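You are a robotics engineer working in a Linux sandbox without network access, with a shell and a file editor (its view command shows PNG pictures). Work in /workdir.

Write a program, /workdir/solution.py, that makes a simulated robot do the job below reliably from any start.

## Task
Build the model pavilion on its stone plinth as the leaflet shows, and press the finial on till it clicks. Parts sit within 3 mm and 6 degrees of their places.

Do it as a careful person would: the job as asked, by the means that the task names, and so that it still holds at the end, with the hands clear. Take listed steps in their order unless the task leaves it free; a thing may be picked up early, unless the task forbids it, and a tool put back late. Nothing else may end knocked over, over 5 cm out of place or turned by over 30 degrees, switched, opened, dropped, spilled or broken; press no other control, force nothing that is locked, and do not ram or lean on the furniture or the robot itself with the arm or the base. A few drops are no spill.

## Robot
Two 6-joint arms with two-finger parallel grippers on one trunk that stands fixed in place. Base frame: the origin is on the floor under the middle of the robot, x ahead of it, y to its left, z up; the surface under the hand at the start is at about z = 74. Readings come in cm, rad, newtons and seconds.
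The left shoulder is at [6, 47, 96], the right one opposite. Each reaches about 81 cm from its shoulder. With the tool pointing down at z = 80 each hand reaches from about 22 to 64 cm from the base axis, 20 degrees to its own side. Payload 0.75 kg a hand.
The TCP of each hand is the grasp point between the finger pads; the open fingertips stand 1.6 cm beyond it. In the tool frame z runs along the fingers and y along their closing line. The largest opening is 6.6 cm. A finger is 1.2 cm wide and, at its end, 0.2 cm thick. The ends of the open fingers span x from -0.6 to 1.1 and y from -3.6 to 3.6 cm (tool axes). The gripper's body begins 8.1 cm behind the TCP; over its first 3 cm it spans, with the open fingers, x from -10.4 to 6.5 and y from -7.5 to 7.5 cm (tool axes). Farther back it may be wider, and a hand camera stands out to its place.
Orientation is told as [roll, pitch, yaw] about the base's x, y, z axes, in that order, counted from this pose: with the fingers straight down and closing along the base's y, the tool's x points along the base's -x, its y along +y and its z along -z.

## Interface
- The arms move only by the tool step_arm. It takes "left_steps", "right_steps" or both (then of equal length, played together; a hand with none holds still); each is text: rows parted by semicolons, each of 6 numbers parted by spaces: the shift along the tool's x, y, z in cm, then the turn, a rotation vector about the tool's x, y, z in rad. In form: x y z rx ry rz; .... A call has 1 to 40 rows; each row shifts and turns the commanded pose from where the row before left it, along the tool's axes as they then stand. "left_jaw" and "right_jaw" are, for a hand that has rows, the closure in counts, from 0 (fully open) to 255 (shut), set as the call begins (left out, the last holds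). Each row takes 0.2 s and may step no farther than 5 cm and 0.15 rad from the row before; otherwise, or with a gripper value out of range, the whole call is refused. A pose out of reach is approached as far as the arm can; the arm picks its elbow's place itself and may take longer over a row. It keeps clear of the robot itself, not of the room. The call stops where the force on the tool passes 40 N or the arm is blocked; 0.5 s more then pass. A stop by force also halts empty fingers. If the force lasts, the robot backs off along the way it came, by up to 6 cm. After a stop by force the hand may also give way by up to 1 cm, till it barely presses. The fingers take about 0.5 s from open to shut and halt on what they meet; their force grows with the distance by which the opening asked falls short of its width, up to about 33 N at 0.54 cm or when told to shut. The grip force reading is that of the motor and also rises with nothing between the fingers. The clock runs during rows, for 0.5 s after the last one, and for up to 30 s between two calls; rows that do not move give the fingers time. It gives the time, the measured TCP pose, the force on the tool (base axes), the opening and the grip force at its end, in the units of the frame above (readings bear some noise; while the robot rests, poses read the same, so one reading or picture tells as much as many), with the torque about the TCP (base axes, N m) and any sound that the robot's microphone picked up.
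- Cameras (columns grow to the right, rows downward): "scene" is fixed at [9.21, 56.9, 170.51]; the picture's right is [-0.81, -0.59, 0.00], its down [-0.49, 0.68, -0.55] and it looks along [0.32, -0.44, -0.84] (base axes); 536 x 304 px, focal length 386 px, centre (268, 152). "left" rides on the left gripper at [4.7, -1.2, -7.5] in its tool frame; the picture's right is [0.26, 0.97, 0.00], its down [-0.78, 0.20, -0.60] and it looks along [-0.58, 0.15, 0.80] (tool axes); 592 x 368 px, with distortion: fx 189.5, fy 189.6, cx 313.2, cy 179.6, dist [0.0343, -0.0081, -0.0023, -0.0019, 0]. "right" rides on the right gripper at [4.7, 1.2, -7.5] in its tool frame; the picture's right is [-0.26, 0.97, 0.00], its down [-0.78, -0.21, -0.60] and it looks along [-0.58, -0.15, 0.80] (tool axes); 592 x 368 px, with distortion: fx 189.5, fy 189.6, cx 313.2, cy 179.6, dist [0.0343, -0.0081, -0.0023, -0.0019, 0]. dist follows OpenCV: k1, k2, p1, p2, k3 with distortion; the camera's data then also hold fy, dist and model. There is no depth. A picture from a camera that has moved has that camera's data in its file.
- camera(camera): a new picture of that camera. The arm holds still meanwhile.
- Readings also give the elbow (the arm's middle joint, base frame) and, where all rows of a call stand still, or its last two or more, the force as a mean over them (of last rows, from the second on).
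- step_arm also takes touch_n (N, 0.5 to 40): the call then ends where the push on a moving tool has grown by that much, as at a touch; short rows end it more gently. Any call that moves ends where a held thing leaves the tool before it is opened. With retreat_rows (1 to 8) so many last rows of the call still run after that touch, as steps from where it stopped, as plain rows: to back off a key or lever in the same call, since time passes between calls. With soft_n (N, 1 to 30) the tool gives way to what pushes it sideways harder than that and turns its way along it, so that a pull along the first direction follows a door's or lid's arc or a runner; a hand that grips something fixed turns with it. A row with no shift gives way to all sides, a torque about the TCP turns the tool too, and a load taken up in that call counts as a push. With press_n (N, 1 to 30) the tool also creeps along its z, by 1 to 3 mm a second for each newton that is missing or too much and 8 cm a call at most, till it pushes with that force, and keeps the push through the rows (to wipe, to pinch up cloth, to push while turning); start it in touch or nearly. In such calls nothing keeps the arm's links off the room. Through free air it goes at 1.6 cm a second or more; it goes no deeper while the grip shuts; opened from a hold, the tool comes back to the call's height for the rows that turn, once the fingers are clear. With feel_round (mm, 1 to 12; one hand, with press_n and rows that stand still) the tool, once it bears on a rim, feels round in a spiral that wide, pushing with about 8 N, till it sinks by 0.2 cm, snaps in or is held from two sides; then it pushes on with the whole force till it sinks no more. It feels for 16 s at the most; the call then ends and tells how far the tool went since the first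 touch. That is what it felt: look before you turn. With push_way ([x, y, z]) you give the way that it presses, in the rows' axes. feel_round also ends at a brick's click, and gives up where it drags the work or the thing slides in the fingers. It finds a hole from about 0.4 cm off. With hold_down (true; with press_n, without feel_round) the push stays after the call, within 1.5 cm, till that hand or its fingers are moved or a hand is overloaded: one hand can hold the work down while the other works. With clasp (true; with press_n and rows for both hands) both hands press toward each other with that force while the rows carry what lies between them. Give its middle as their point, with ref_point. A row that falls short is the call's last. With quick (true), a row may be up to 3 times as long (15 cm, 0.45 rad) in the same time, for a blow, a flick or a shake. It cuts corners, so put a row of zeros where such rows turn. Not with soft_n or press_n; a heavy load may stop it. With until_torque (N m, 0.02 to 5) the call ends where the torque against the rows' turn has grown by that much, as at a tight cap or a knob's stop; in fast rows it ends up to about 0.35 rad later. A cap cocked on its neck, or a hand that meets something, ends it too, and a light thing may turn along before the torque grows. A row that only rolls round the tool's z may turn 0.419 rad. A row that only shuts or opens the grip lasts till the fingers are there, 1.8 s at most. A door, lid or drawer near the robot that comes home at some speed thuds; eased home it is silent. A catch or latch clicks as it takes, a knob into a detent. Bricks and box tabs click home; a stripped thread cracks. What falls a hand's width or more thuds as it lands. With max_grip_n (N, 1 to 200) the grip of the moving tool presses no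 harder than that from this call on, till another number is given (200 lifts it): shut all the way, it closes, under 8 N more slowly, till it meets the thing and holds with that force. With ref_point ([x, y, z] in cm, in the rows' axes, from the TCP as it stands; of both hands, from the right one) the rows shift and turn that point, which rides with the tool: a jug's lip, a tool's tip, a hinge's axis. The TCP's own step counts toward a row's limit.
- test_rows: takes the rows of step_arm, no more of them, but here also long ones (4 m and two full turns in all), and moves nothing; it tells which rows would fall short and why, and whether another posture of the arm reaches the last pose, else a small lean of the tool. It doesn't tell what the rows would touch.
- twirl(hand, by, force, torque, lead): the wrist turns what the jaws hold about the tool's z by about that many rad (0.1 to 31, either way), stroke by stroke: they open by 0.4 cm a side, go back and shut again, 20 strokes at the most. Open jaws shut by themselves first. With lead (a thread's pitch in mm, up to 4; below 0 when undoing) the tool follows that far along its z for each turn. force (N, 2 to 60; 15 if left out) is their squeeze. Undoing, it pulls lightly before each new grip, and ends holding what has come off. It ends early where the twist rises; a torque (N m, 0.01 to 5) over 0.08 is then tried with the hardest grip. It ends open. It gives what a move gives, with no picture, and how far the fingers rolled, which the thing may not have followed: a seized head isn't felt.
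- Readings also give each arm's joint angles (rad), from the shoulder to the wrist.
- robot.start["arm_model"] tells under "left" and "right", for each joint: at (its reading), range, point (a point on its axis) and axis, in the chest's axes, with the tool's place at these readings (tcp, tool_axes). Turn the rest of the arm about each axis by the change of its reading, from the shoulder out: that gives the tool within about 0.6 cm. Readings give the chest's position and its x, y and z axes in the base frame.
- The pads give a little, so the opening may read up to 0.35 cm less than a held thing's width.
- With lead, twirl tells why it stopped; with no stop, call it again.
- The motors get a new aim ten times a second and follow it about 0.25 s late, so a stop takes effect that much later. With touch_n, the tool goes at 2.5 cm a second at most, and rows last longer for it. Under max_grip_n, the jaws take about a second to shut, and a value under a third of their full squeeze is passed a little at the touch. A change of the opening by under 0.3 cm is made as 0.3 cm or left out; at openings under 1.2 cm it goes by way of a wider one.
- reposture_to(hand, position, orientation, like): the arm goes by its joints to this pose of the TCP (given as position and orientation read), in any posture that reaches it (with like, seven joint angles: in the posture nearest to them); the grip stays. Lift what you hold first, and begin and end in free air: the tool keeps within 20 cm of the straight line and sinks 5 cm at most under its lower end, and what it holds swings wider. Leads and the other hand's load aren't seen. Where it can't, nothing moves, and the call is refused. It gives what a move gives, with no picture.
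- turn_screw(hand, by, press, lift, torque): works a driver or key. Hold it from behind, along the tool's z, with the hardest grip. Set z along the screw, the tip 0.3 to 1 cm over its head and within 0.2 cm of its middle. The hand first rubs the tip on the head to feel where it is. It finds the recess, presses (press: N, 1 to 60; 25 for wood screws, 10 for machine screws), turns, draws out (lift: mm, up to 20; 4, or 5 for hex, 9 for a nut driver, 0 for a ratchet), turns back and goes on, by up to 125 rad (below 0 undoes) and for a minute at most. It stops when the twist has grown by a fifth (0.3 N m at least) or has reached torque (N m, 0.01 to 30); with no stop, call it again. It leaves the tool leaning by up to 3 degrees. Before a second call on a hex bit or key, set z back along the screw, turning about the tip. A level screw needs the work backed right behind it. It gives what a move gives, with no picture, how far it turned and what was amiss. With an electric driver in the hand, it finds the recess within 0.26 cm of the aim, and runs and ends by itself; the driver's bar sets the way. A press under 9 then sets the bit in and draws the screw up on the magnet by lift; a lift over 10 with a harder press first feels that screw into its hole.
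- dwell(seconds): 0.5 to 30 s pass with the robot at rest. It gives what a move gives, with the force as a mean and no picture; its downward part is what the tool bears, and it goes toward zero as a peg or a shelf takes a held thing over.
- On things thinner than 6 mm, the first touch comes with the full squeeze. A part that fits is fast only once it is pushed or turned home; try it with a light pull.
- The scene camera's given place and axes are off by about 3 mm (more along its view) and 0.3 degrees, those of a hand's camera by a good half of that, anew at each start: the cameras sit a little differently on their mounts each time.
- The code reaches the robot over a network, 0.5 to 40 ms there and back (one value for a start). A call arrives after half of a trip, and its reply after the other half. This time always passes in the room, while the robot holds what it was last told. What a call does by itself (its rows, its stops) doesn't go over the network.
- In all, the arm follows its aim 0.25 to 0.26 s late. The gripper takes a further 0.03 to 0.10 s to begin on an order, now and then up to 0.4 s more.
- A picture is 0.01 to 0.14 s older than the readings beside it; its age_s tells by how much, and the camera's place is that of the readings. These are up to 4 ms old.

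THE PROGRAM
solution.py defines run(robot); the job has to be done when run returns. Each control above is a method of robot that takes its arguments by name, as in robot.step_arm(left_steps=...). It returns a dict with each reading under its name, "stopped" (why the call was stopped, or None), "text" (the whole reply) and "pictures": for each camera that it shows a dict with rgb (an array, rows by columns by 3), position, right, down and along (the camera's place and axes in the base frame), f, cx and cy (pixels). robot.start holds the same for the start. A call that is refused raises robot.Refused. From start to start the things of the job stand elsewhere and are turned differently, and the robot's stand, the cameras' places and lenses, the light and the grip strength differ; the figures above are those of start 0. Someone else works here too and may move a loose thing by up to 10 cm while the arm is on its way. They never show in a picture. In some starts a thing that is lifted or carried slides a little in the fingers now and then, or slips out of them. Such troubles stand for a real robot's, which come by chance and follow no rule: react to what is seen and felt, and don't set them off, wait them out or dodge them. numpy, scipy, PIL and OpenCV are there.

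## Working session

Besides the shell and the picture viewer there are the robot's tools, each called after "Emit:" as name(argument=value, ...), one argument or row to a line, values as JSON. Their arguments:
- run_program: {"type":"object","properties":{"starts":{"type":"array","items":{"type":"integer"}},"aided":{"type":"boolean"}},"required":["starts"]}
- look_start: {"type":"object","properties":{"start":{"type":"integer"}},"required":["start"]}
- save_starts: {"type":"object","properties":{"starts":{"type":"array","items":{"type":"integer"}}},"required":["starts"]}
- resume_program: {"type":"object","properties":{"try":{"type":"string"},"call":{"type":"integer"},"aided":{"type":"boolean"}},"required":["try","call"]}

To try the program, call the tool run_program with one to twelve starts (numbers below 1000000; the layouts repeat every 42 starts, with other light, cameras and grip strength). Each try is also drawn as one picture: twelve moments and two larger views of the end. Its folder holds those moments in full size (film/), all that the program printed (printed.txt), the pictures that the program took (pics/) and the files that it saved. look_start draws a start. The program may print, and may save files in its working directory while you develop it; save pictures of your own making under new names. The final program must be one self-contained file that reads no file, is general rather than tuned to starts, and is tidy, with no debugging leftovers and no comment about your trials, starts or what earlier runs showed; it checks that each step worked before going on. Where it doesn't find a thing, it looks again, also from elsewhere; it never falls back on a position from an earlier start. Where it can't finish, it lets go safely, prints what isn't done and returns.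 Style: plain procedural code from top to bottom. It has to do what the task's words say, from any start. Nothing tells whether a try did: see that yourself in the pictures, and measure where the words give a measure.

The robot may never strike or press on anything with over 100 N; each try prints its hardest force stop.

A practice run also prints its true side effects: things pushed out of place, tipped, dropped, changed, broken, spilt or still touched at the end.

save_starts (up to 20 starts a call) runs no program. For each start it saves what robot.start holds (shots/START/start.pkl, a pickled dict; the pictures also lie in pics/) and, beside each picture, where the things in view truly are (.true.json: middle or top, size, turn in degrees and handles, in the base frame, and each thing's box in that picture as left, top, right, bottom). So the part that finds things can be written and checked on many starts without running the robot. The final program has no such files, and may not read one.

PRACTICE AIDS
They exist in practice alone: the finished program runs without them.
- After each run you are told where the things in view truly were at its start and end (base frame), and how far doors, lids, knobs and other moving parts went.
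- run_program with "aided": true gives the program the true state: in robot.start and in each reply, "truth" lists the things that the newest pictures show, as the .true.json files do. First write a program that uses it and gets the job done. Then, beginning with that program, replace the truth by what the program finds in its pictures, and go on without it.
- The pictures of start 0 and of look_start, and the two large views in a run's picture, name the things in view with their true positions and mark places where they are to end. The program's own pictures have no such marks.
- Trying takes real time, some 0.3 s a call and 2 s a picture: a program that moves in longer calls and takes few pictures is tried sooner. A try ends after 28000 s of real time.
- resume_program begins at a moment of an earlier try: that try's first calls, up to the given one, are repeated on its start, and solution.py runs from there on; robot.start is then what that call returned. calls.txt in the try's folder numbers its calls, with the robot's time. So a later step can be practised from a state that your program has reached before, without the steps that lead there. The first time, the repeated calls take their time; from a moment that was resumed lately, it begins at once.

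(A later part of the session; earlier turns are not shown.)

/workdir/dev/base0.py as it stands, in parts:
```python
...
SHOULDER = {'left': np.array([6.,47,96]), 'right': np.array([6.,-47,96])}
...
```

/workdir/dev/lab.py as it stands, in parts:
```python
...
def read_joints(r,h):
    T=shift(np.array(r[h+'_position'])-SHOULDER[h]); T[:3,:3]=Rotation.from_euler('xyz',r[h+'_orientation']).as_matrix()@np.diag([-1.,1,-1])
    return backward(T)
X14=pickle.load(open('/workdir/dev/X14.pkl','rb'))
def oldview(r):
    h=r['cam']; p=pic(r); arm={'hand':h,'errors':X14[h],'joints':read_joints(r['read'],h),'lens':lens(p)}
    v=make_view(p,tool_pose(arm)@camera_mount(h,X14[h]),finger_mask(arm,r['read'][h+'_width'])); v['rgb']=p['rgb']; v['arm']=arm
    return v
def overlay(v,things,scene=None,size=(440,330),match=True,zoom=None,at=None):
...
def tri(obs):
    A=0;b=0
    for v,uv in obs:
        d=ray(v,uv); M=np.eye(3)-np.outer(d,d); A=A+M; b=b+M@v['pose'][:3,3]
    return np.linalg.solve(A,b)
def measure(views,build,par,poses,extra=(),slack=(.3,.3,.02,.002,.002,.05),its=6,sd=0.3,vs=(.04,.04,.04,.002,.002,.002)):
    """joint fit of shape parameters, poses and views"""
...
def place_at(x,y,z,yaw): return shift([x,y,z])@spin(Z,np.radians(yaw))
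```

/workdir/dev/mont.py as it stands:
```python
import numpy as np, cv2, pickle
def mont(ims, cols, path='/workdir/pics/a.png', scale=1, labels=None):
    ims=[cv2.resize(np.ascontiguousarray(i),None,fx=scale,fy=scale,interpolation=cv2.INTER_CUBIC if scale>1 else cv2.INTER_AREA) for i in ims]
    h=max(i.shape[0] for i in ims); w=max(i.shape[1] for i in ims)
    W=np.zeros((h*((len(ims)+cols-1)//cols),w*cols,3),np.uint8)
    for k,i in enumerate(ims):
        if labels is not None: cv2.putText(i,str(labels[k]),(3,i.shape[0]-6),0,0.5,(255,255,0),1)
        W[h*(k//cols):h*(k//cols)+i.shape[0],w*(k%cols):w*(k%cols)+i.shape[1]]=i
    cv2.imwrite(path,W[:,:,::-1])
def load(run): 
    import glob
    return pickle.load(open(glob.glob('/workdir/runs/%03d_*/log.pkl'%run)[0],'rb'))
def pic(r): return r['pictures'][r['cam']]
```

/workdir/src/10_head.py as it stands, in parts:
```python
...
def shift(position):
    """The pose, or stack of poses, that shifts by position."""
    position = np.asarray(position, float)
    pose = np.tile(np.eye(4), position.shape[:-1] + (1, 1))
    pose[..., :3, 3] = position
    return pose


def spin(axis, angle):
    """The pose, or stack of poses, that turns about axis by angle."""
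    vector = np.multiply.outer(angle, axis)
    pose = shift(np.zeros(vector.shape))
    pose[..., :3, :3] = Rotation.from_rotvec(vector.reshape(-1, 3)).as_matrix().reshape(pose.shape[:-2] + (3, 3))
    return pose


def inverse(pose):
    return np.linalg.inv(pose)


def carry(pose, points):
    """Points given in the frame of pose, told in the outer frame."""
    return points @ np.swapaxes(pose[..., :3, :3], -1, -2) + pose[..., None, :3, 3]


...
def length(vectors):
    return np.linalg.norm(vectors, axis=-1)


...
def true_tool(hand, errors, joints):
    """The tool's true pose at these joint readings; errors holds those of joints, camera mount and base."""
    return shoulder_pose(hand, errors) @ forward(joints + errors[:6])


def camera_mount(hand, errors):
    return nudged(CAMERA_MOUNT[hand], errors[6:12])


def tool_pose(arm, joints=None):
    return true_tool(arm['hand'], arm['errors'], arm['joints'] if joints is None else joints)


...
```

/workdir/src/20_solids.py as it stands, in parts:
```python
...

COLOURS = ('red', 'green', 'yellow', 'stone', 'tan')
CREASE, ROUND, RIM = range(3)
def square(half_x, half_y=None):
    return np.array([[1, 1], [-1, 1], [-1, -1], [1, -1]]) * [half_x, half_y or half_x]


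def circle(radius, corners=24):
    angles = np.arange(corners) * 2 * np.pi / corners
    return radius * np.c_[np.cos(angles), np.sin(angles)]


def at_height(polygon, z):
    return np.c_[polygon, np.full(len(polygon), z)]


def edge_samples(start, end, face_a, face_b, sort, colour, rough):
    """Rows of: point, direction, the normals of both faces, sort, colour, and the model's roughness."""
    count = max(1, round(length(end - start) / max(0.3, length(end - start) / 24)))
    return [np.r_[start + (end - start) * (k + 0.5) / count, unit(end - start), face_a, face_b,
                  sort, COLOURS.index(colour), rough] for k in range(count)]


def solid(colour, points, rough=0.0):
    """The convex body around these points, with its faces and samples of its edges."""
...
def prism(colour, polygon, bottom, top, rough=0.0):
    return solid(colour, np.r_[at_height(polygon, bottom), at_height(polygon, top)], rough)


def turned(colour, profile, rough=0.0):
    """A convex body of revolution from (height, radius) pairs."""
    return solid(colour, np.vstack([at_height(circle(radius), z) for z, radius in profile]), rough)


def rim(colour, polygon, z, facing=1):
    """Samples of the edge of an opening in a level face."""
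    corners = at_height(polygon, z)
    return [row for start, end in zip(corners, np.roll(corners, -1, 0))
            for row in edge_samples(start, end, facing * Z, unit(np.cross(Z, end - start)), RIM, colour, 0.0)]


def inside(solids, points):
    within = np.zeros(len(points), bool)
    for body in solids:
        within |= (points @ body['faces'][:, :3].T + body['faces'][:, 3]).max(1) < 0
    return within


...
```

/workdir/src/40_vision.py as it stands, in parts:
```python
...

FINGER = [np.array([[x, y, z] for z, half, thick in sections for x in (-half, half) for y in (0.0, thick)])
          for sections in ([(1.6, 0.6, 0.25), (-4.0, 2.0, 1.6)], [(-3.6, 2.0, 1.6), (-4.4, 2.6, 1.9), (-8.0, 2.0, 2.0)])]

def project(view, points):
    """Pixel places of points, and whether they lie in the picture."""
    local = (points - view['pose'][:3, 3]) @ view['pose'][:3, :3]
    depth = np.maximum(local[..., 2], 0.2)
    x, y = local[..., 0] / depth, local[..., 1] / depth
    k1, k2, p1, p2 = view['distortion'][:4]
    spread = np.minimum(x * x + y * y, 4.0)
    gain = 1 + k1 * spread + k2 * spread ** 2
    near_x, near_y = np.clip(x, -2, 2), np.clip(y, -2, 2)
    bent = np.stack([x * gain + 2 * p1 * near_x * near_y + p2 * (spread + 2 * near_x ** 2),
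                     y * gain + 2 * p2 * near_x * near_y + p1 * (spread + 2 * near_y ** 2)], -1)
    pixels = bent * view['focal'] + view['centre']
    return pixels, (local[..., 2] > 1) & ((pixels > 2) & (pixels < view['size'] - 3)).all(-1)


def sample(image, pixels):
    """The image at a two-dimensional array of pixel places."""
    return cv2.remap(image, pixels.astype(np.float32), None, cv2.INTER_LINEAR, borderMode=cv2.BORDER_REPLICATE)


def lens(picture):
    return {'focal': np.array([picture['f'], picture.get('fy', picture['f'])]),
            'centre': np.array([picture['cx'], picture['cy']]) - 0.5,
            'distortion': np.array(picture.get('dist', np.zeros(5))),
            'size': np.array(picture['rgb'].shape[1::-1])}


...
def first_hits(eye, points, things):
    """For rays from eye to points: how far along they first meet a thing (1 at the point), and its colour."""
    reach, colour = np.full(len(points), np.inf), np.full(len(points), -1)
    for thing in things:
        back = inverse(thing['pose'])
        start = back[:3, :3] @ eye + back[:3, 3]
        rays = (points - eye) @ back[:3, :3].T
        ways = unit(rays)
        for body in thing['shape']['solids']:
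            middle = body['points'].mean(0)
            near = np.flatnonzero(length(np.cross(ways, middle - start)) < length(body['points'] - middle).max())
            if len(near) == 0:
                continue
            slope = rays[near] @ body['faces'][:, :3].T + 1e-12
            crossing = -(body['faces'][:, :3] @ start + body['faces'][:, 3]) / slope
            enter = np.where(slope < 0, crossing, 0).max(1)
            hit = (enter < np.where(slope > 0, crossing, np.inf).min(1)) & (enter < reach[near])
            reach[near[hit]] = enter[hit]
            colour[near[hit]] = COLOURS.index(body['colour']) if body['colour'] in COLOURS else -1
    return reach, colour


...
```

View /workdir/pics/a.png

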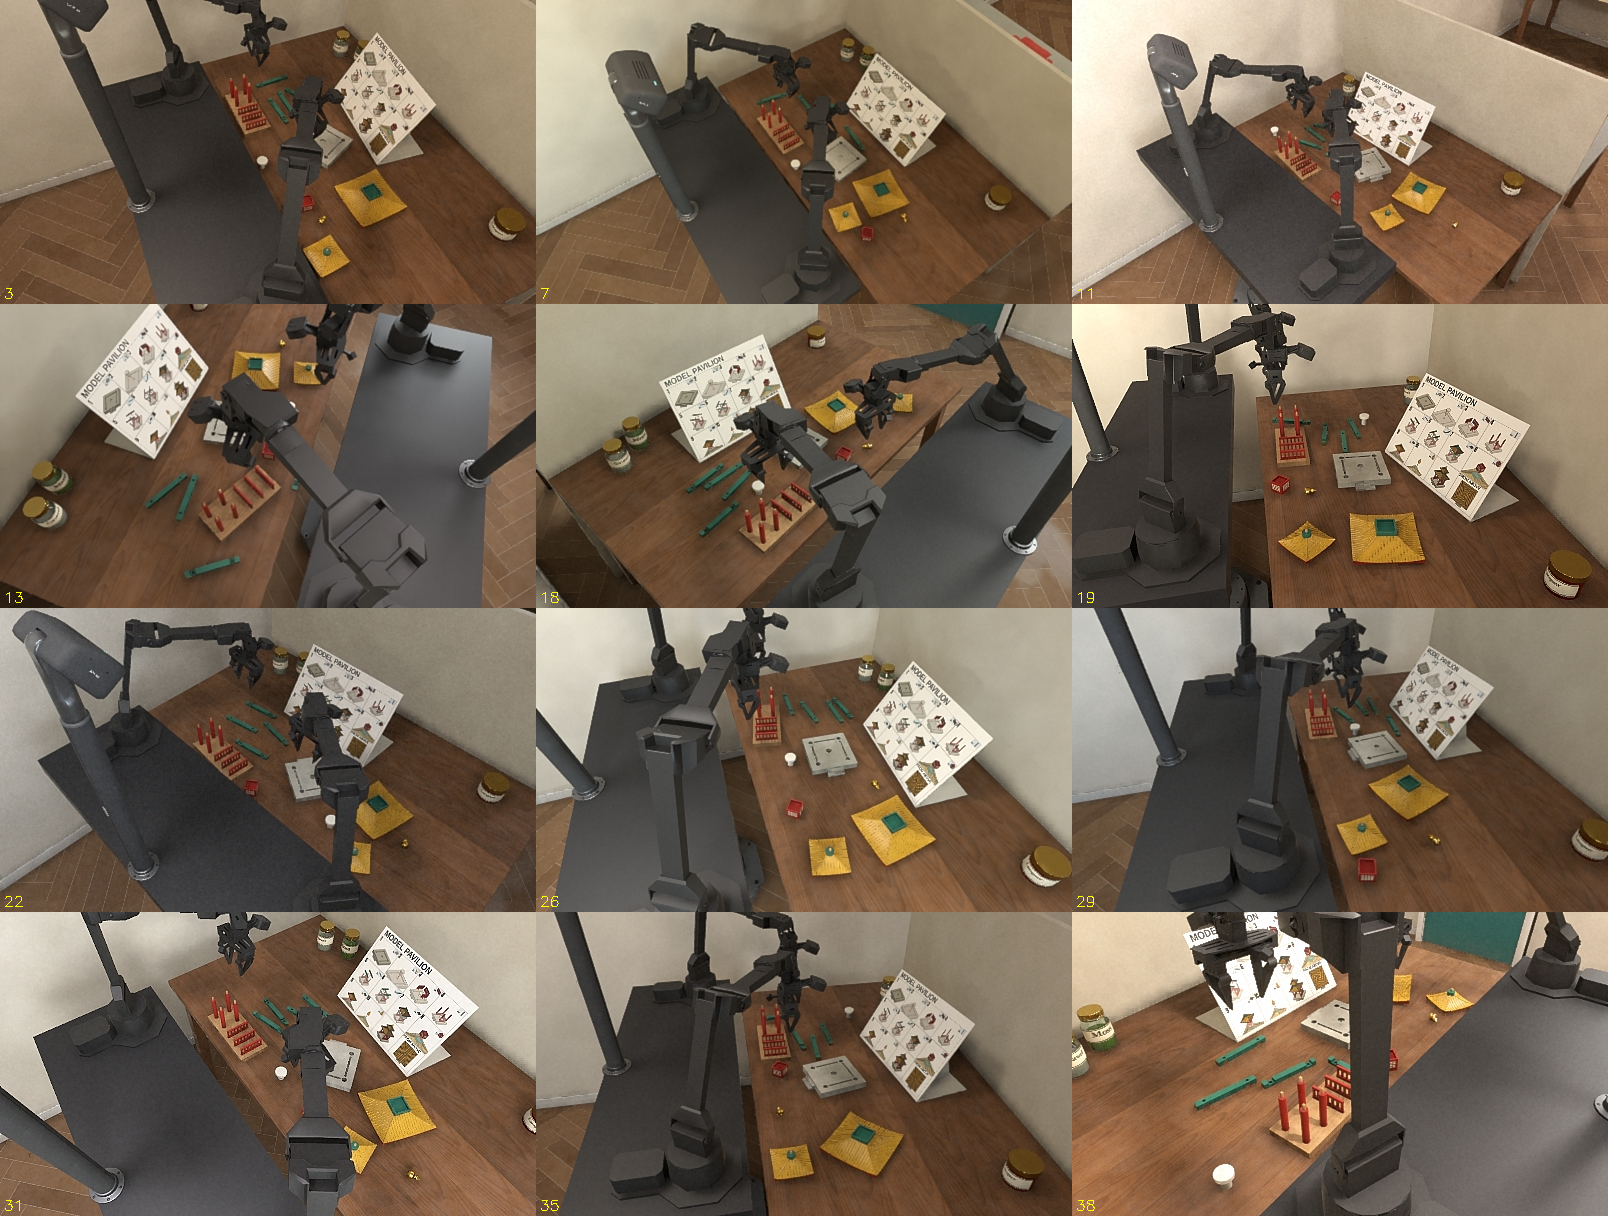

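View /workdir/pics/b.png

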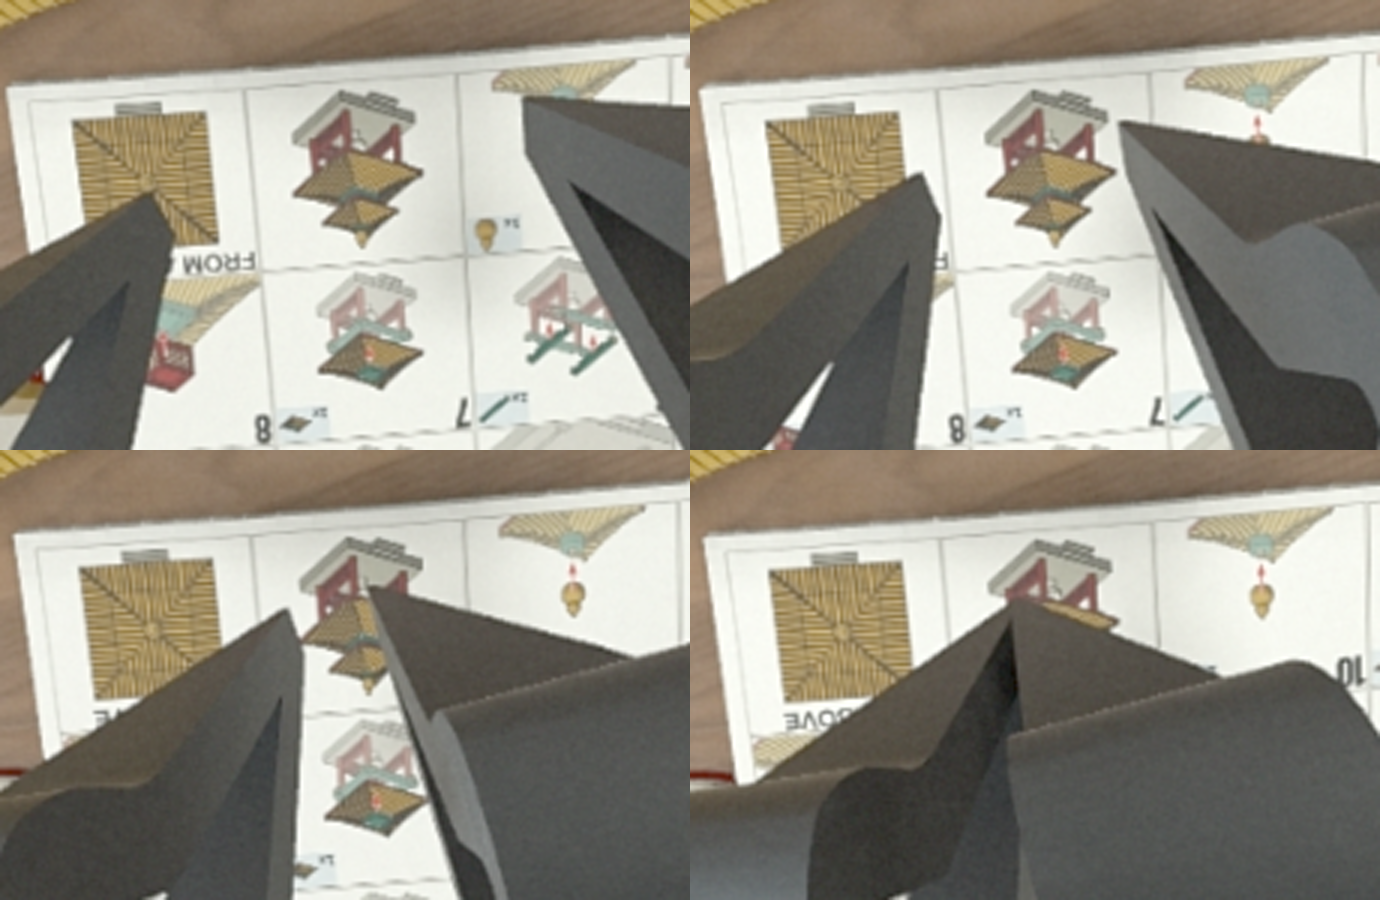

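```bash
cd /workdir/dev && cat > fing.py <<'E'
from lab import *
L=load(11)
def V(i,s):
    r=L[i];h=r['cam'];w=r['read'][h+'_width']
    return dict(lens(pic(r)),pose=shift([0,-s*w/2,0])@camera_mount(h,X14[h]))
c=lambda x,y:(200+(x%690+.5)/3-.5,90+(y%450+.5)/3-.5)
for name,s,obs in [('R tip a',1,[(1,524,97),(3,1120,121),(5,368,587),(7,1018,598)]),('R tip b',1,[(1,526,152),(3,1127,172)]),('R apex',1,[(1,570,180),(3,1153,208)]),
  ('R knee',1,[(3,1253,243),(5,442,712),(7,1010,738)]),
  ('L tip a',-1,[(1,153,192),(3,922,173),(5,289,609)]),('L tip b',-1,[(1,172,231),(3,939,213),(5,302,650)]),('L apex',-1,[(1,128,283),(3,908,263),(5,281,698)]),('L knee',-1,[(3,726,356),(5,152,785),(7,916,768)])]:
    print(name,tri([(V(i,s),c(x,y)) for i,x,y in obs]))
# rectified inner faces
ims=[]
for i,s in ((1,1),(1,-1),(0,1),(0,-1)):
    gx,gz=np.meshgrid(np.arange(-4,4,.025),np.arange(2.5,-9,-.025))
    P=np.stack([gx,0*gx,gz],-1); u,ok=project(V(i,s),P)
    im=sample((255*(pic(L[i])['rgb']/255.)**.55).astype(np.uint8),u)*ok[...,None]
    im=np.ascontiguousarray(im)
    for x in range(-3,4):
        for z in range(-8,3): cv2.circle(im,(int((x+4)*40),int((2.5-z)*40)),2 if x or z else 4,(255,0,0),-1)
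    ims.append(im)
mont(ims,4)
# other gripper
ims=[]
for r in L[8:14]:
    v=oldview(r); T=true_tool('right',X14['right'],read_joints(r['read'],'right'))
    e=(inverse(T)@v['pose'])[:3,3]; print(e, r['read']['right_width'])
    ga,gz=np.meshgrid(np.arange(-13,13,1/16),np.arange(3,-28,-1/16))
    P=np.stack([ga,0*ga,gz] if abs(e[1])>abs(e[0]) else [0*ga,ga,gz],-1); u,ok=project(v,carry(T,P))
    im=np.ascontiguousarray(sample((255*(v['rgb']/255.)**.55).astype(np.uint8),u))
    for x in range(-10,11,5):
        for z in range(-25,3,5): cv2.circle(im,(int((x+13)*16),int((3-z)*16)),2,(255,0,0),-1)
    ims.append(im)
mont(ims,3,'/workdir/pics/b.png')
E
python3 fing.py
```

```text
R tip a [0.882 0.037 1.475]
R tip b [-0.124  0.022  1.565]
R apex [ 0.214  0.205 -0.253]
R knee [ 2.328  0.541 -4.315]
L tip a [ 0.759 -0.027  1.629]
L tip b [-0.088 -0.032  1.609]
L apex [ 0.193 -0.185 -0.303]
L knee [ 2.032 -0.422 -4.059]
[-0.206 25.088 -1.031] 6.58
[-17.576  17.874  -1.011] 6.58
[-25.057   0.064  -0.929] 6.58
[-17.899 -17.507  -1.158] 6.58
[17.523 17.841 -0.937] 6.58
[24.972  0.105 -0.992] 6.58
```

View /workdir/pics/a.png

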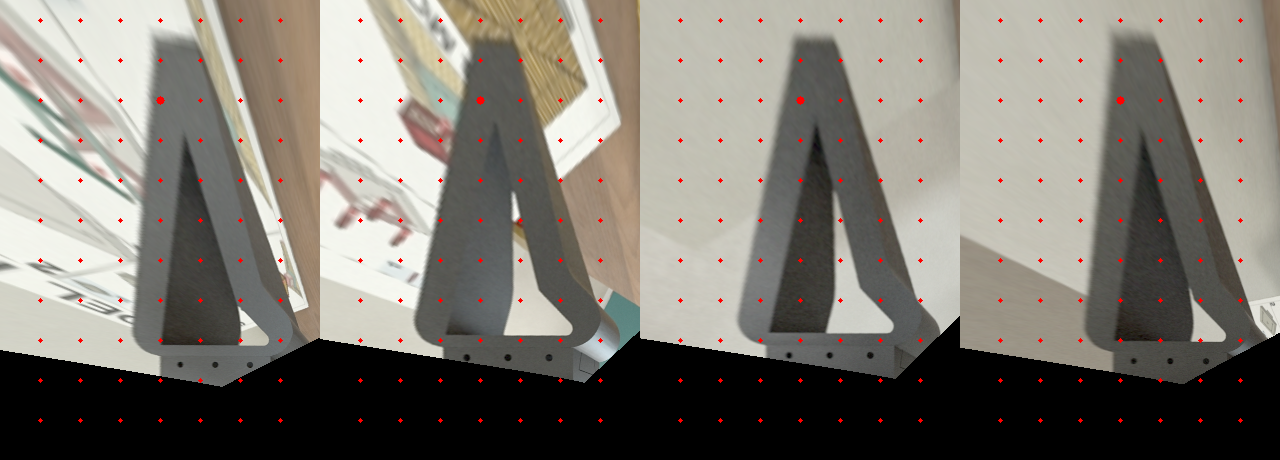

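View /workdir/pics/b.png

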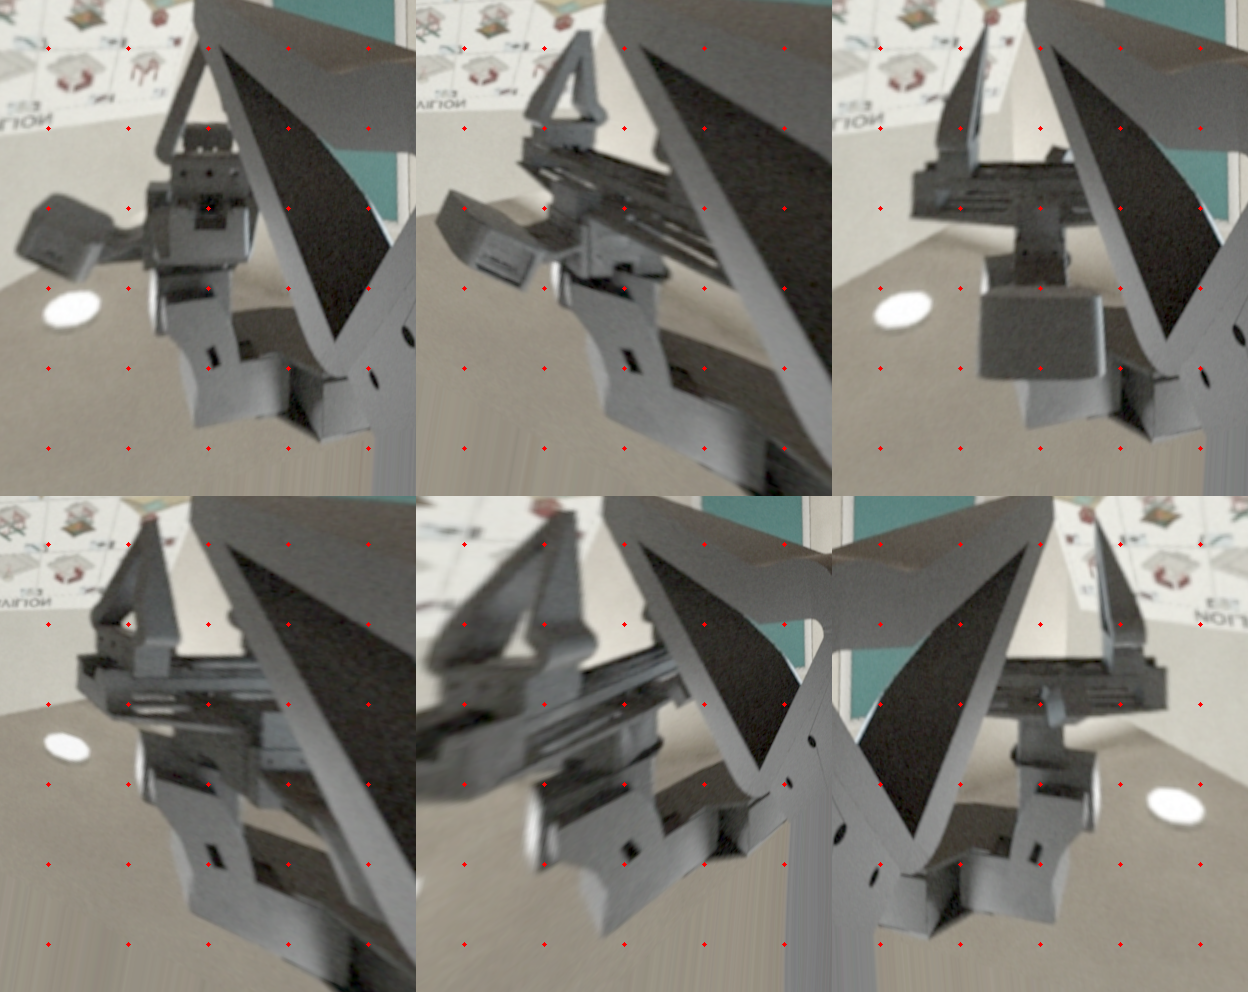

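```bash
cd /workdir && cat dev/e4.py dev/e5.py dev/plot.py | head -90; grep -n "reposture\|robot's body" -r runs/*/printed.txt | cut -c1-330 | head -12; tail -3 runs/011_start14/calls.txt | cut -c1-300; python3 - <<'E'
import json
for s in (7,13,14,17,18,19,26):
    import glob
    seen={}
    for f in glob.glob('/workdir/shots/%d/pics/*.true.json'%s):
        for t in json.load(open(f))['things']: seen[(t['name'],tuple(t.get('centre',t.get('top'))))]=t
    print(s,'; '.join('%s %s y%d'%(k[0].replace('pavilion ','').replace('pavilion',''),list(k[1][:2]),t.get('yaw',0)) for k,t in seen.items()))
E
```

```text
def run(robot):
    for h in ('left','right'): CMD[h] = pose(robot.start, h)
    go(robot,'right',[30,-47,100],ori(0))
    h='left'
    for R in (ori(-60,-35),ori(-60,-10)):
        go(robot,h,[38,-5.5,84],R,jaw=255)
        for z in (80,78,77,76,75,73,71):
            go(robot,h,[38,-5.5,z],R,line=True,step=0.5,quiet=False)
        go(robot,h,[38,-5.5,84],R,line=True)
    go(robot,'left',[40,0,95],ori(-60,-20))
    go(robot,'left',[30,47,100],ori(0))
    h='right'
    W=Rz(np.radians(55)); o=np.array([38.4,-8.47,76.4])
    R=ori(55,0)
    go(robot,h,o+W@[-10.5,3,12],R,jaw=255)
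    go(robot,h,o+W@[-10.5,3,0.2],R,line=True)
    for x in (-9,-8.5,-8,-7.5,-7,-6):
        r=go(robot,h,o+W@[x,3,0.2],R,line=True,step=0.5,quiet=False)
        if r['stopped']: break
    go(robot,h,o+W@[-10.5,3,0.2],R,line=True)
    go(robot,h,o+W@[-10.5,3,12],R,line=True)
    print([t for t in snap(robot,'scene')['truth'] if 'plinth' in t['name']])
def run(robot):
    for h in ('left','right'): CMD[h] = pose(robot.start, h)
    go(robot,'left',[30,47,100],ori(0))
    F=[]; h='right'
    def rec(tag,r): F.append((tag,h,ik(h,*CMD[h]),ik(h,*pose(r,h)),joints(r,h),r[h+'_ft_force'],r[h+'_torque'],r['time_s']))
    R=ori(45,-30)
    for tag,kw in [('one',{}),('ten',dict(step=0.0101)),('touch',dict(touch_n=20)),('soft',dict(soft_n=25)),('quick',dict(quick=True))]:
        go(robot,h,[50,-3,90],R); go(robot,h,[50,-3,86],R,line=True)
        for k in range(16):
            rec(tag,go(robot,h,[50,-3,86-0.1*k],R,line=True,still=2,**kw))
    for k in range(16):
        r=robot.reposture_to(hand=h,position=[50,-3,84-0.1*k],orientation=[0,-0.5236,0.7854],like=LAST[h+'_joint angles']); CMD[h]=(np.array([50,-3,84-0.1*k]),R); rec('rep',r)
    print(notes(r))
    pickle.dump(F,open('fric.pkl','wb'))
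    go(robot,h,[50,-15,92],ori(-10,-30))
    go(robot,'left',[55,30,95],ori(0,-60))
    for jaw in (0,40,80,120,160,200,230,255):
        for h in ('left','right'):
            r=go(robot,h,*CMD[h],jaw=jaw,still=3); print(jaw,r[h+'_width'],end='; ')
            if jaw in (0,120,200,255): snap(robot,h,'jaw')
    go(robot,'right',[45,-8,92],ori(45,0),jaw=0)
    go(robot,'left',[38,8,90],ori(-45,-55),jaw=0)
    for yaw in (30,75,120,165,-15,-60):
        go(robot,'right',[45,-8,92],ori(yaw,0)); snap(robot,'left','grip')
    go(robot,'left',[30,47,100],ori(0))
    rng=np.random.default_rng(0)
    for h,name,c,dist,zmin in [('right','big',[44.9,-33.4,77],19,83),('right','small',[24.5,-34.1,77],14,82),('right','lantern',[22.8,-44.3,76],13,82),('right','finial',[40.1,-55.9,75],11,78.5),
            ('left','col',[32.5,28.8,82],15,89),('left','rail',[31.2,8.8,78],13,82.5),('left','beam',[36.2,38.4,75],14,79),('left','table',[61.7,19.3,76],13,80.5)]:
        if name=='col': go(robot,'right',[30,-47,100],ori(0))
        k=0;c=np.array(c); tries=0
        along=np.array([-0.58,0.15 if h=='left' else -0.15,0.8])
        while k<8:
            tries+=1
            az=np.arctan2(*(c-SHOULDER[h])[[1,0]])
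            R=Rz(az+rng.uniform(-2.8,2.8))@Ry(-rng.uniform(-0.2,0.7))@DOWN
            v=R@(along+np.array([0.35,0,0.25])*rng.uniform(0,1)); v/=np.linalg.norm(v)
            p=c-v*(dist+tries/500)-R@CAMP[h]
            q=ik(h,p,R)
            if q is None or abs(q[5])>2.7 or q[1]>1.15 or p[2]<zmin or abs(q[3])>1.8 or q[4]<0.4 or q[4]>2 or (p-10*R[:,2])[0]<28: continue
            if h=='left' and name!='col' and np.linalg.norm((p-9*R[:,2])[:2]-[30,25.6])<17: continue
            if k%2 and v[2]<-0.7 and tries<2000: continue
            tries=0
            for qq in (ik(h,*CMD[h]),q):
                qa=qq.copy()
                while fk(h,qa)[0][2]<(92 if h=='left' else 86): qa[1]-=0.03
                go(robot,h,*fk(h,qa),still=0,step=4.5)
            go(robot,h,p,R,still=2); snap(robot,h,name); k+=1
    dump()
import numpy as np, cv2
COL=[(200,0,0),(0,160,0),(0,0,255),(200,140,0),(200,0,200),(0,170,170),(0,0,0)]
def plot(series,w=1400,h=300,lim=None,grid=None):
    im=np.full((h,w,3),255,np.uint8); lo,hi=lim or (min(np.nanmin(s[0]) for s in series),max(np.nanmax(s[0]) for s in series))
    Y=lambda v:(h-5-(np.array(v)-lo)/(hi-lo)*(h-10))
    if grid:
        for g in np.arange(np.ceil(lo/grid),hi/grid)*grid:
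            cv2.line(im,(0,int(Y(g))),(w,int(Y(g))),(220,220,220)); cv2.putText(im,'%g'%g,(0,int(Y(g))),0,0.35,(0,0,0))
    for v,c,t in series:
        P=np.c_[20+np.arange(len(v))*(w-25)/len(v),Y(v)].astype(np.int32)
        cv2.polylines(im,[P],False,COL[c],1,cv2.LINE_AA)
        if t:
            for p in P: cv2.circle(im,tuple(map(int,p)),2,COL[c],-1)
    return im
runs/006_start14/printed.txt:1:["right hand out of reach, approached as far as the arm can: row 8 (row 8: the arm would meet the robot's body; short by 0.0 cm and 0.122 rad)"] None
runs/006_start14/printed.txt:3:["right hand out of reach, approached as far as the arm can: row 3 (row 3: the arm would meet the robot's body; short by 1.6 cm and 0.122 rad)"] None
403 588.7 s step_arm
404 590.4 s step_arm
405 590.4 s camera
7 stone plinth [45.4, -9.6] y-83; column [35.3, 27.8] y-90; column [35.3, 22.2] y-90; column [29.7, 27.8] y-90; column [29.7, 22.2] y-90; railing [32.4, 17.0] y0; railing [32.4, 12.5] y0; railing [32.4, 8.0] y0; model table [27.9, -2.0] y-73; beam [39.5, 37.6] y169; beam [59.0, -3.8] y-95; beam [51.4, 24.0] y-92; beam [60.8, 18.6] y-67; large roof [50.3, -32.7] y-12; lantern [33.9, -44.2] y-43; small roof [31.5, -33.3] y-16
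13 stone plinth [53.7, 1.4] y-80; column [49.0, 34.4] y-118; column [46.4, 29.4] y-118; column [44.0, 37.0] y-118; column [41.5, 32.0] y-118; railing [41.5, 26.1] y-28; railing [39.5, 22.1] y-28; railing [37.4, 18.1] y-28; model table [38.1, -10.1] y-76; beam [27.6, 10.4] y-91; beam [42.5, 47.5] y35; beam [58.1, 30.9] y-85; beam [65.2, 31.0] y-116; large roof [55.7, -24.1] y106; lantern [39.1, 8.0] y98; small roof [36.7, -29.2] y16
14 stone plinth [39.3, -9.1] y55; column [32.5, 28.8] y-86; column [32.9, 23.2] y-86; column [26.9, 28.4] y-86; column [27.3, 22.8] y-86; railing [30.5, 17.8] y4; railing [30.8, 13.3] y4; railing [31.2, 8.8] y4; model table [61.7, 19.3] y143; beam [36.2, 38.4] y-43; beam [39.9, 13.7] y-96; beam [46.4, 22.1] y-108; beam [55.6, 19.7] y-84; large roof [44.9, -33.4] y-88; lantern [22.8, -44.3] y4; small roof [24.5, -34.1] y-79
17 stone plinth [48.8, -4.9] y-163; column [41.1, 34.6] y-96; column [40.6, 29.0] y-96; column [35.6, 35.2] y-96; column [35.0, 29.6] y-96; railing [37.2, 24.2] y-6; railing [36.8, 19.7] y-6; railing [36.3, 15.2] y-6; model table [62.3, 11.5] y47; beam [48.6, 26.8] y-83; beam [52.9, 26.5] y91; beam [66.8, 23.7] y-79; beam [58.2, 26.9] y-82; large roof [56.0, -28.0] y-8; lantern [41.6, -26.5] y153; small roof [50.0, -48.6] y-94
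18 stone plinth [55.9, 7.9] y93; column [40.3, 43.9] y-90; column [40.3, 38.3] y-90; column [34.7, 43.8] y-90; column [34.7, 38.2] y-90; railing [37.6, 33.1] y0; railing [37.6, 28.6] y0; railing [37.7, 24.1] y0; model table [49.7, 31.3] y179; beam [51.0, 46.9] y93; beam [67.0, 39.4] y92; beam [56.9, 33.7] y-81; beam [63.0, 34.7] y-94; large roof [54.9, -15.2] y170; lantern [38.2, 1.3] y97; small roof [40.2, -36.5] y122
19 stone plinth [58.0, -13.2] y-5; column [40.8, 17.3] y-92; column [40.6, 11.7] y-92; column [35.2, 17.6] y-92; column [35.0, 12.0] y-92; railing [37.6, 6.7] y-2; railing [37.4, 2.2] y-2; railing [37.2, -2.3] y-2; model table [67.5, 19.7] y-20; beam [39.7, 26.8] y-19; beam [50.8, 13.9] y-103; beam [56.6, 6.6] y-98; beam [62.6, 15.9] y-89; large roof [56.6, -44.2] y-100; lantern [31.8, -16.6] y-133; small roof [36.5, -41.7] y36
26 stone plinth [55.8, -3.3] y-6; column [43.4, 30.3] y-104; column [42.1, 24.9] y-104; column [38.0, 31.6] y-104; column [36.7, 26.2] y-104; railing [38.2, 20.5] y-14; railing [37.1, 16.1] y-14; railing [36.0, 11.8] y-14; model table [41.2, -1.9] y-14; beam [50.8, 31.5] y-93; beam [72.2, 21.3] y-83; beam [57.4, 23.6] y-84; beam [67.8, 20.3] y-89; large roof [61.6, -37.6] y7; lantern [36.4, -22.1] y52; small roof [40.7, -39.4] y75
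```

```bash
cd /workdir && python3 - <<'E'
import re
s=open('src/20_solids.py').read()
i=s.index('def inside(')
s=s[:i]+'''def body_gaps(body, points):
    """How far points lie outside a convex body, at least."""
    box = length(np.maximum(np.maximum(body['points'].min(0) - points, points - body['points'].max(0)), 0))
    planes = (points @ body['faces'][:, :3].T + body['faces'][:, 3]).max(-1)
    return np.where(planes > 0, np.maximum(planes, box), planes)


def thinned(points, spacing):
    return points[np.unique((points / spacing).round(), axis=0, return_index=True)[1]]


def colour_marks(solids, low, high):
    """Rows of point, colour and weight: where a search expects a thing's colours, and where not."""
    points = np.random.default_rng(0).uniform(low - 1.3, high + 1.3, (6000, 3))
    distances = np.array([body_gaps(body, points) for body in solids])
    colours = np.array([COLOURS.index(body['colour']) for body in solids])[distances.argmin(0)]
    marks = np.c_[points, colours]
    within, around = marks[distances.min(0) < -0.1][:60], marks[np.abs(distances.min(0) - 1) < 0.3][:60]
    return np.r_[np.c_[within, np.full(len(within), 1 / len(within))],
                 np.c_[around, np.full(len(around), -1 / len(around))]]


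def shape(solids, rims=(), edges=None):
    """A thing made of convex bodies, with the edges that show on its outside."""
    if edges is None:
        edges = np.vstack([body['edges'] for body in solids])
    for face, next_face in ((6, 9), (9, 6)):
        beside = edges[:, :3] + 0.02 * edges[:, face:face + 3] - 0.01 * edges[:, next_face:next_face + 3]
        edges = edges[np.min([body_gaps(body, beside) for body in solids], 0) >= 0]
    points = np.vstack([body['points'] for body in solids])
    middle = (points.min(0) + points.max(0)) / 2
    return {'solids': solids, 'edges': np.vstack([edges, *rims]), 'points': points, 'middle': middle,
            'radius': length(points - middle).max(), 'marks': colour_marks(solids, points.min(0), points.max(0)),
            'probes': thinned(np.vstack([points] + [body['edges'][:, :3] for body in solids]), 1.2)}


def gaps(points, things, far=6.0):
    """How far points lie outside these things, up to far."""
    flat = points.reshape(-1, 3)
    gap = np.full(len(flat), far)
    for thing in things:
        local = carry(inverse(thing['pose']), flat)
        corners = thing['shape']['points']
        near = np.flatnonzero(((local > corners.min(0) - far) & (local < corners.max(0) + far)).all(1))
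        for body in thing['shape']['solids'] if len(near) else ():
            gap[near] = np.minimum(gap[near], body_gaps(body, local[near]))
    return gap.reshape(points.shape[:-1])


'''
s=s.replace("COLOURS = ('red', 'green', 'yellow', 'stone', 'tan')","COLOURS = ('red', 'green', 'yellow', 'stone', 'tan', 'black')")
open('src/20_solids.py','w').write(s)
E
cat > src/30_parts.py <<'E'
# ---------------------------------------------------------------- the kit

BAY = 5.5
CORNERS = square(BAY)


def eaves(half, z, lift):
    """Samples of a roof's four eaves, which curve up toward the corners."""
    along = np.linspace(-1, 1, 25)
    line = np.c_[np.full(25, half), half * along, z + lift * np.abs(along) ** 3]
    return [edge_samples(start, end, Z, turn[:3, 0], RIM, 'yellow', 0.05)[0]
            for turn in spin(Z, QUARTER * np.arange(4))
            for start, end in zip(carry(turn, line), carry(turn, line[1:]))]


def slopes(sections):
    """A roof's slopes from (height, half width) pairs."""
    return [solid('yellow', np.r_[at_height(square(wide), low), at_height(square(narrow), high)])
            for (low, wide), (high, narrow) in zip(sections, sections[1:])]


def roof(crown, sections, rims):
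    edges = np.vstack([body['edges'] for body in crown])
    return shape(crown + slopes(sections), rims, edges[edges[:, 2] > sections[-1][0] + 0.3])


SHAPES = {
    'plinth': shape([prism('stone', square(8.2), 0, 2.4), prism('stone', square(2.8, 0.55) - [0, 8.75], 0, 1.6, 0.1),
                     prism('stone', square(2.8, 1.1) - [0, 9.3], 0, 0.8, 0.1)],
                    [rim('stone', opening, 2.4) for opening in
                     [circle(1.045), square(4.25, 0.35) + [0, BAY], square(0.35, 4.25) + [BAY, 0],
                      square(0.35, 4.25) - [BAY, 0], *(circle(0.845, 16) + corner for corner in CORNERS)]]),
    'leaflet': shape([solid('stone', np.r_[at_height(square(20.5, 0.4), 0),
                                           at_height(square(20.5, 0.4) + [0, 13.2], 25.8)], 0.5)]),
    'rack': shape([prism('tan', square(5.4, 12), 0, 1.8, 0.05)]),
    'table': shape([prism('stone', circle(1.0), 0, 2.9), prism('stone', circle(1.9), 2.9, 3.85)]),
    'railing': shape([prism('red', square(4.18, 0.3), 0, 4.2)]),
    'column': shape([prism('red', circle(0.8), 0, 10.2), turned('tan', [(10.2, 0.345), (11.34, 0.345), (11.5, 0.21)])]),
    'beam': shape([prism('green', square(7.6, 0.8), 0, 0.7), prism('green', square(4.625, 0.8), 0, 1.4),
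                   *(prism('green', square(0.6125, 0.8) + [x, 0], 0, 1.4) for x in (-6.9875, 6.9875))],
                  [rim('green', circle(0.436, 16) + [x, 0], z, facing)
                   for x in (-BAY, BAY) for z, facing in ((0.7, 1), (0, -1))]),
    'large roof': roof([prism('green', square(2.556), 3.6, 5.2)], [(0, 4.6), (1.23, 8.66), (2.2, 5.5), (3.9, 2.55)],
                       [rim('green', square(2.15), 5.2), eaves(8.66, 1.23, 0.84)]),
    'lantern': shape([prism('red', square(2.1), 0, 3.8)], [rim('red', square(1.78), 3.8)]),
    'small roof': roof([prism('green', circle(1.17), 3.0, 4.5), turned('tan', [(4.5, 0.34), (5.22, 0.34), (5.4, 0.21)])],
                       [(0, 1.7), (1.15, 5.085), (1.9, 3.0), (3.2, 1.0)], [eaves(5.085, 1.15, 0.51)]),
    'finial': shape([turned('yellow', [(0, 0.88), (0.39, 1.145), (1.26, 1.145), (1.93, 0.47)]),
                     turned('yellow', [(1.93, 0.47), (2.27, 0.665), (2.57, 0.665), (3.49, 0.05)])],
                    [rim('yellow', circle(0.38, 12), 0, -1)]),
}
IN_RACK = ([('column', shift([x, y, 0.5])) for x in (-2.8, 2.8) for y in (4.0, 9.6)]
           + [('railing', shift([0, y, 1.0])) for y in (-1.15, -5.65, -10.15)])
SHAPES['full rack'] = shape(SHAPES['rack']['solids'] + [solid(body['colour'], carry(place, body['points']), 0.05)
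                                                        for kind, place in IN_RACK for body in SHAPES[kind]['solids']])


def make_thing(kind, pose):
    return {'kind': kind, 'shape': SHAPES[kind], 'pose': pose}


def rests(kind, turns):
    """The poses in which a thing, turned in each of these ways, lies with its middle over the table's origin."""
    poses = np.array([turn @ shift(-SHAPES[kind]['middle']) for turn in turns])
    poses[:, 2, 3] += TABLE_Z - carry(poses, SHAPES[kind]['points'])[..., 2].min(1)
    return poses


UPRIGHT, ON_SIDE, OVERTURNED = spin(X, QUARTER * np.arange(3))


# ---------------------------------------------------------------- the hands

FINGER_SECTIONS = np.array([  # z, x from, x to, y from and y to, counted from the fingertip's inner edge
    [1.6, -0.15, 0.87, 0.0, 0.2], [-4.2, -2.2, 2.2, 0.45, 2.2], [-5.0, -2.5, 3.0, 0.5, 2.4],
    [-6.2, -2.5, 3.0, 0.6, 2.5], [-8.0, -2.0, 2.0, 0.6, 2.5]])
FINGER = [np.array([[x, y, z] for z, *spans in pair for x in spans[:2] for y in spans[2:]])
          for pair in zip(FINGER_SECTIONS, FINGER_SECTIONS[1:])]
SHAPES['finger'] = shape([solid('black', corners) for corners in FINGER])
SHAPES['far finger'] = shape([solid('black', corners * [1, -1, 1]) for corners in FINGER])
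SHAPES['palm'] = shape([prism('black', square(2.6, 7.5), -10.2, -7), prism('black', square(3.4), -23, -10),
                        prism('black', square(4, 2.3) - [7, 0], -13.6, -8.4),
                        prism('black', square(2, 2.5) + [4.5, 0], -11, -8)])
SHAPES['forearm'] = shape([prism('black', square(3.2), 0, FOREARM)])
PALM_BALLS = np.array([[x, y, -8.9, 2.6] for x in (-1, 1) for y in (-5.8, -2.9, 0, 2.9, 5.8)]
                      + [[x, y, z, radius] for x, z, radius in ((-8.4, -11, 3.3), (4.9, -8.8, 2.1)) for y in (-1, 1)]
                      + [[0, 0, z, 4.6] for z in (-13, -16.5, -20)] + [[-5, 0, -12, 2.2]])


def hand_balls(opening):
    """Rows of centre and radius, in the tool frame: balls that cover a hand, more amply toward the wrist."""
    balls = []
    for z in (1.48, 1.0, 0.3, -0.6, -1.6, -2.8, -4.2, -5.6):
        back, front, inner, outer = (np.interp(-z, -FINGER_SECTIONS[:, 0], span) for span in FINGER_SECTIONS.T[1:])
        radius = (outer - inner) / 2
        balls += [[x, side * (opening + inner + outer) / 2, z, radius + inner]
                  for x in np.linspace(back + radius, front - radius, 3) for side in (1, -1)]
    return np.r_[balls, PALM_BALLS]


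def hand_things(tool, opening):
    return [make_thing('finger', tool @ shift(Y * opening / 2)), make_thing('far finger', tool @ shift(-Y * opening / 2)),
            make_thing('palm', tool)]


def elbow_pose(arm, joints):
    waist, shoulder, elbow = np.moveaxis(joints + arm['errors'][:6], -1, 0)[:3]
    return (shift(SHOULDER[arm['hand']]) @ spin(Z, waist) @ spin(Y, shoulder + ELBOW_OFFSET) @ shift(UPPER_ARM * Z)
            @ spin(Y, elbow - ELBOW_OFFSET))


def arm_things(arm, joints=None):
    """An arm's hand and forearm, as things that are in the way."""
    joints = arm['joints'] if joints is None else joints
    return hand_things(tool_pose(arm, joints), arm['width']) + [make_thing('forearm', elbow_pose(arm, joints))]


E
python3 - <<'E'
s=open('/workdir/src/40_vision.py').read()
a=s.index('FINGER = [');b=s.index('def project')
s=s[:a]+s[b:]
s=s.replace("COLOURS.index(body['colour']) if body['colour'] in COLOURS else -1","COLOURS.index(body['colour'])")
open('/workdir/src/40_vision.py','w').write(s)
E
cd dev && cat > t.py <<'E'
import time; t=time.time()
from lab import *
print(time.time()-t)
L=load(11); ims=[]
for i in (0,1,2,5):
    v=oldview(L[i]); im=(255*(v['rgb']/255.)**.6).astype(np.uint8)
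    im[cv2.morphologyEx(v['blind'],cv2.MORPH_GRADIENT,np.ones((2,2)))>0]=(255,0,0); ims.append(im)
L6=load(6)
def leaf(w,d,h): return shape([solid('stone',np.r_[at_height(square(w,.05),0),at_height(square(w,.05)+[0,d],h)])])
v=[oldview(r) for r in L6[:8]+[L[0],L[1],L[8]]]
T=measure(v,leaf,dict(w=20.5,d=13.2,h=25.8),[place_at(63.2,-13.1,74,69-180)],sd=2,slack=(2,2,.01,.001,.001,.1))
ims+=[overlay(v[i],T,size=(592,368)) for i in (6,10)]
mont(ims,2)
E
python3 t.py
```

```text
2.0462188720703125Traceback (most recent call last):
  File "/workdir/dev/t.py", line 11, in <module>
    T=measure(v,leaf,dict(w=20.5,d=13.2,h=25.8),[place_at(63.2,-13.1,74,69-180)],sd=2,slack=(2,2,.01,.001,.001,.1))
  File "/workdir/dev/lab.py", line 39, in measure
    things=[{'shape':build(**par),'pose':p} for p in poses]; scene=things+list(extra)
                     ~~~~~^^^^^^^
  File "/workdir/dev/t.py", line 9, in leaf
    def leaf(w,d,h): return shape([solid('stone',np.r_[at_height(square(w,.05),0),at_height(square(w,.05)+[0,d],h)])])
                            ~~~~~^^^^^^^^^^^^^^^^^^^^^^^^^^^^^^^^^^^^^^^^^^^^^^^^^^^^^^^^^^^^^^^^^^^^^^^^^^^^^^^^^^^^^
  File "/workdir/src/20_solids.py", line 90, in shape
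    'radius': length(points - middle).max(), 'marks': colour_marks(solids, points.min(0), points.max(0)),
                                                      ~~~~~~~~~~~~^^^^^^^^^^^^^^^^^^^^^^^^^^^^^^^^^^^^^^
  File "/workdir/src/20_solids.py", line 76, in colour_marks
    return np.r_[np.c_[within, np.full(len(within), 1 / len(within))],
                                                    ~~^~~~~~~~~~~~~
ZeroDivisionError: division by zero
```

View /workdir/pics/a.png

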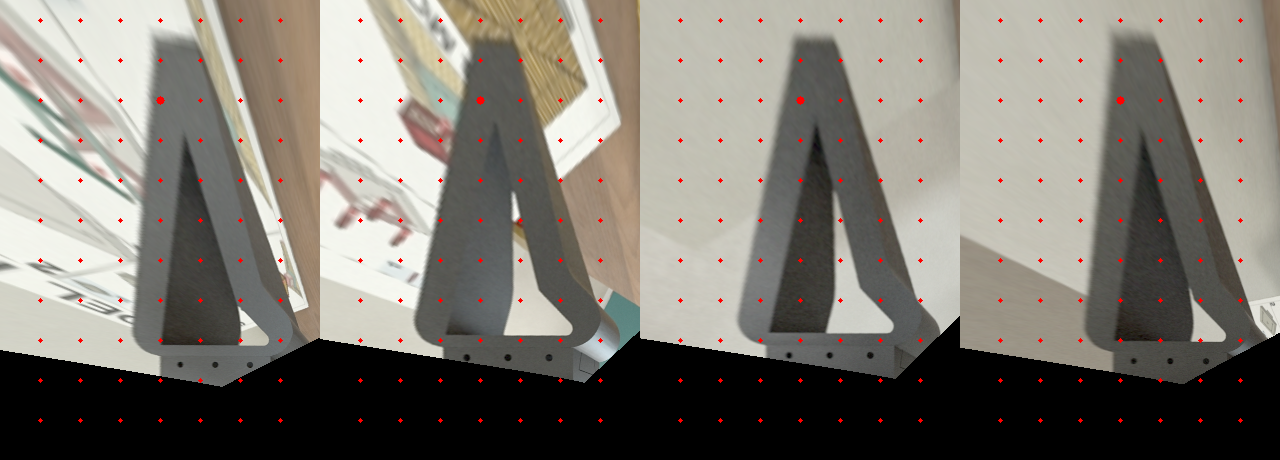

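```bash
cd /workdir/dev && sed -i 's/square(w,.05)/square(w,.25)/g' t.py && python3 t.py
```

```text
1.177168369293213
w=21.232(0.025), d=14.498(0.077), h=25.358(0.045) med px 0.14 agree [0.4] [ 64.113 -13.655  74.017]
```

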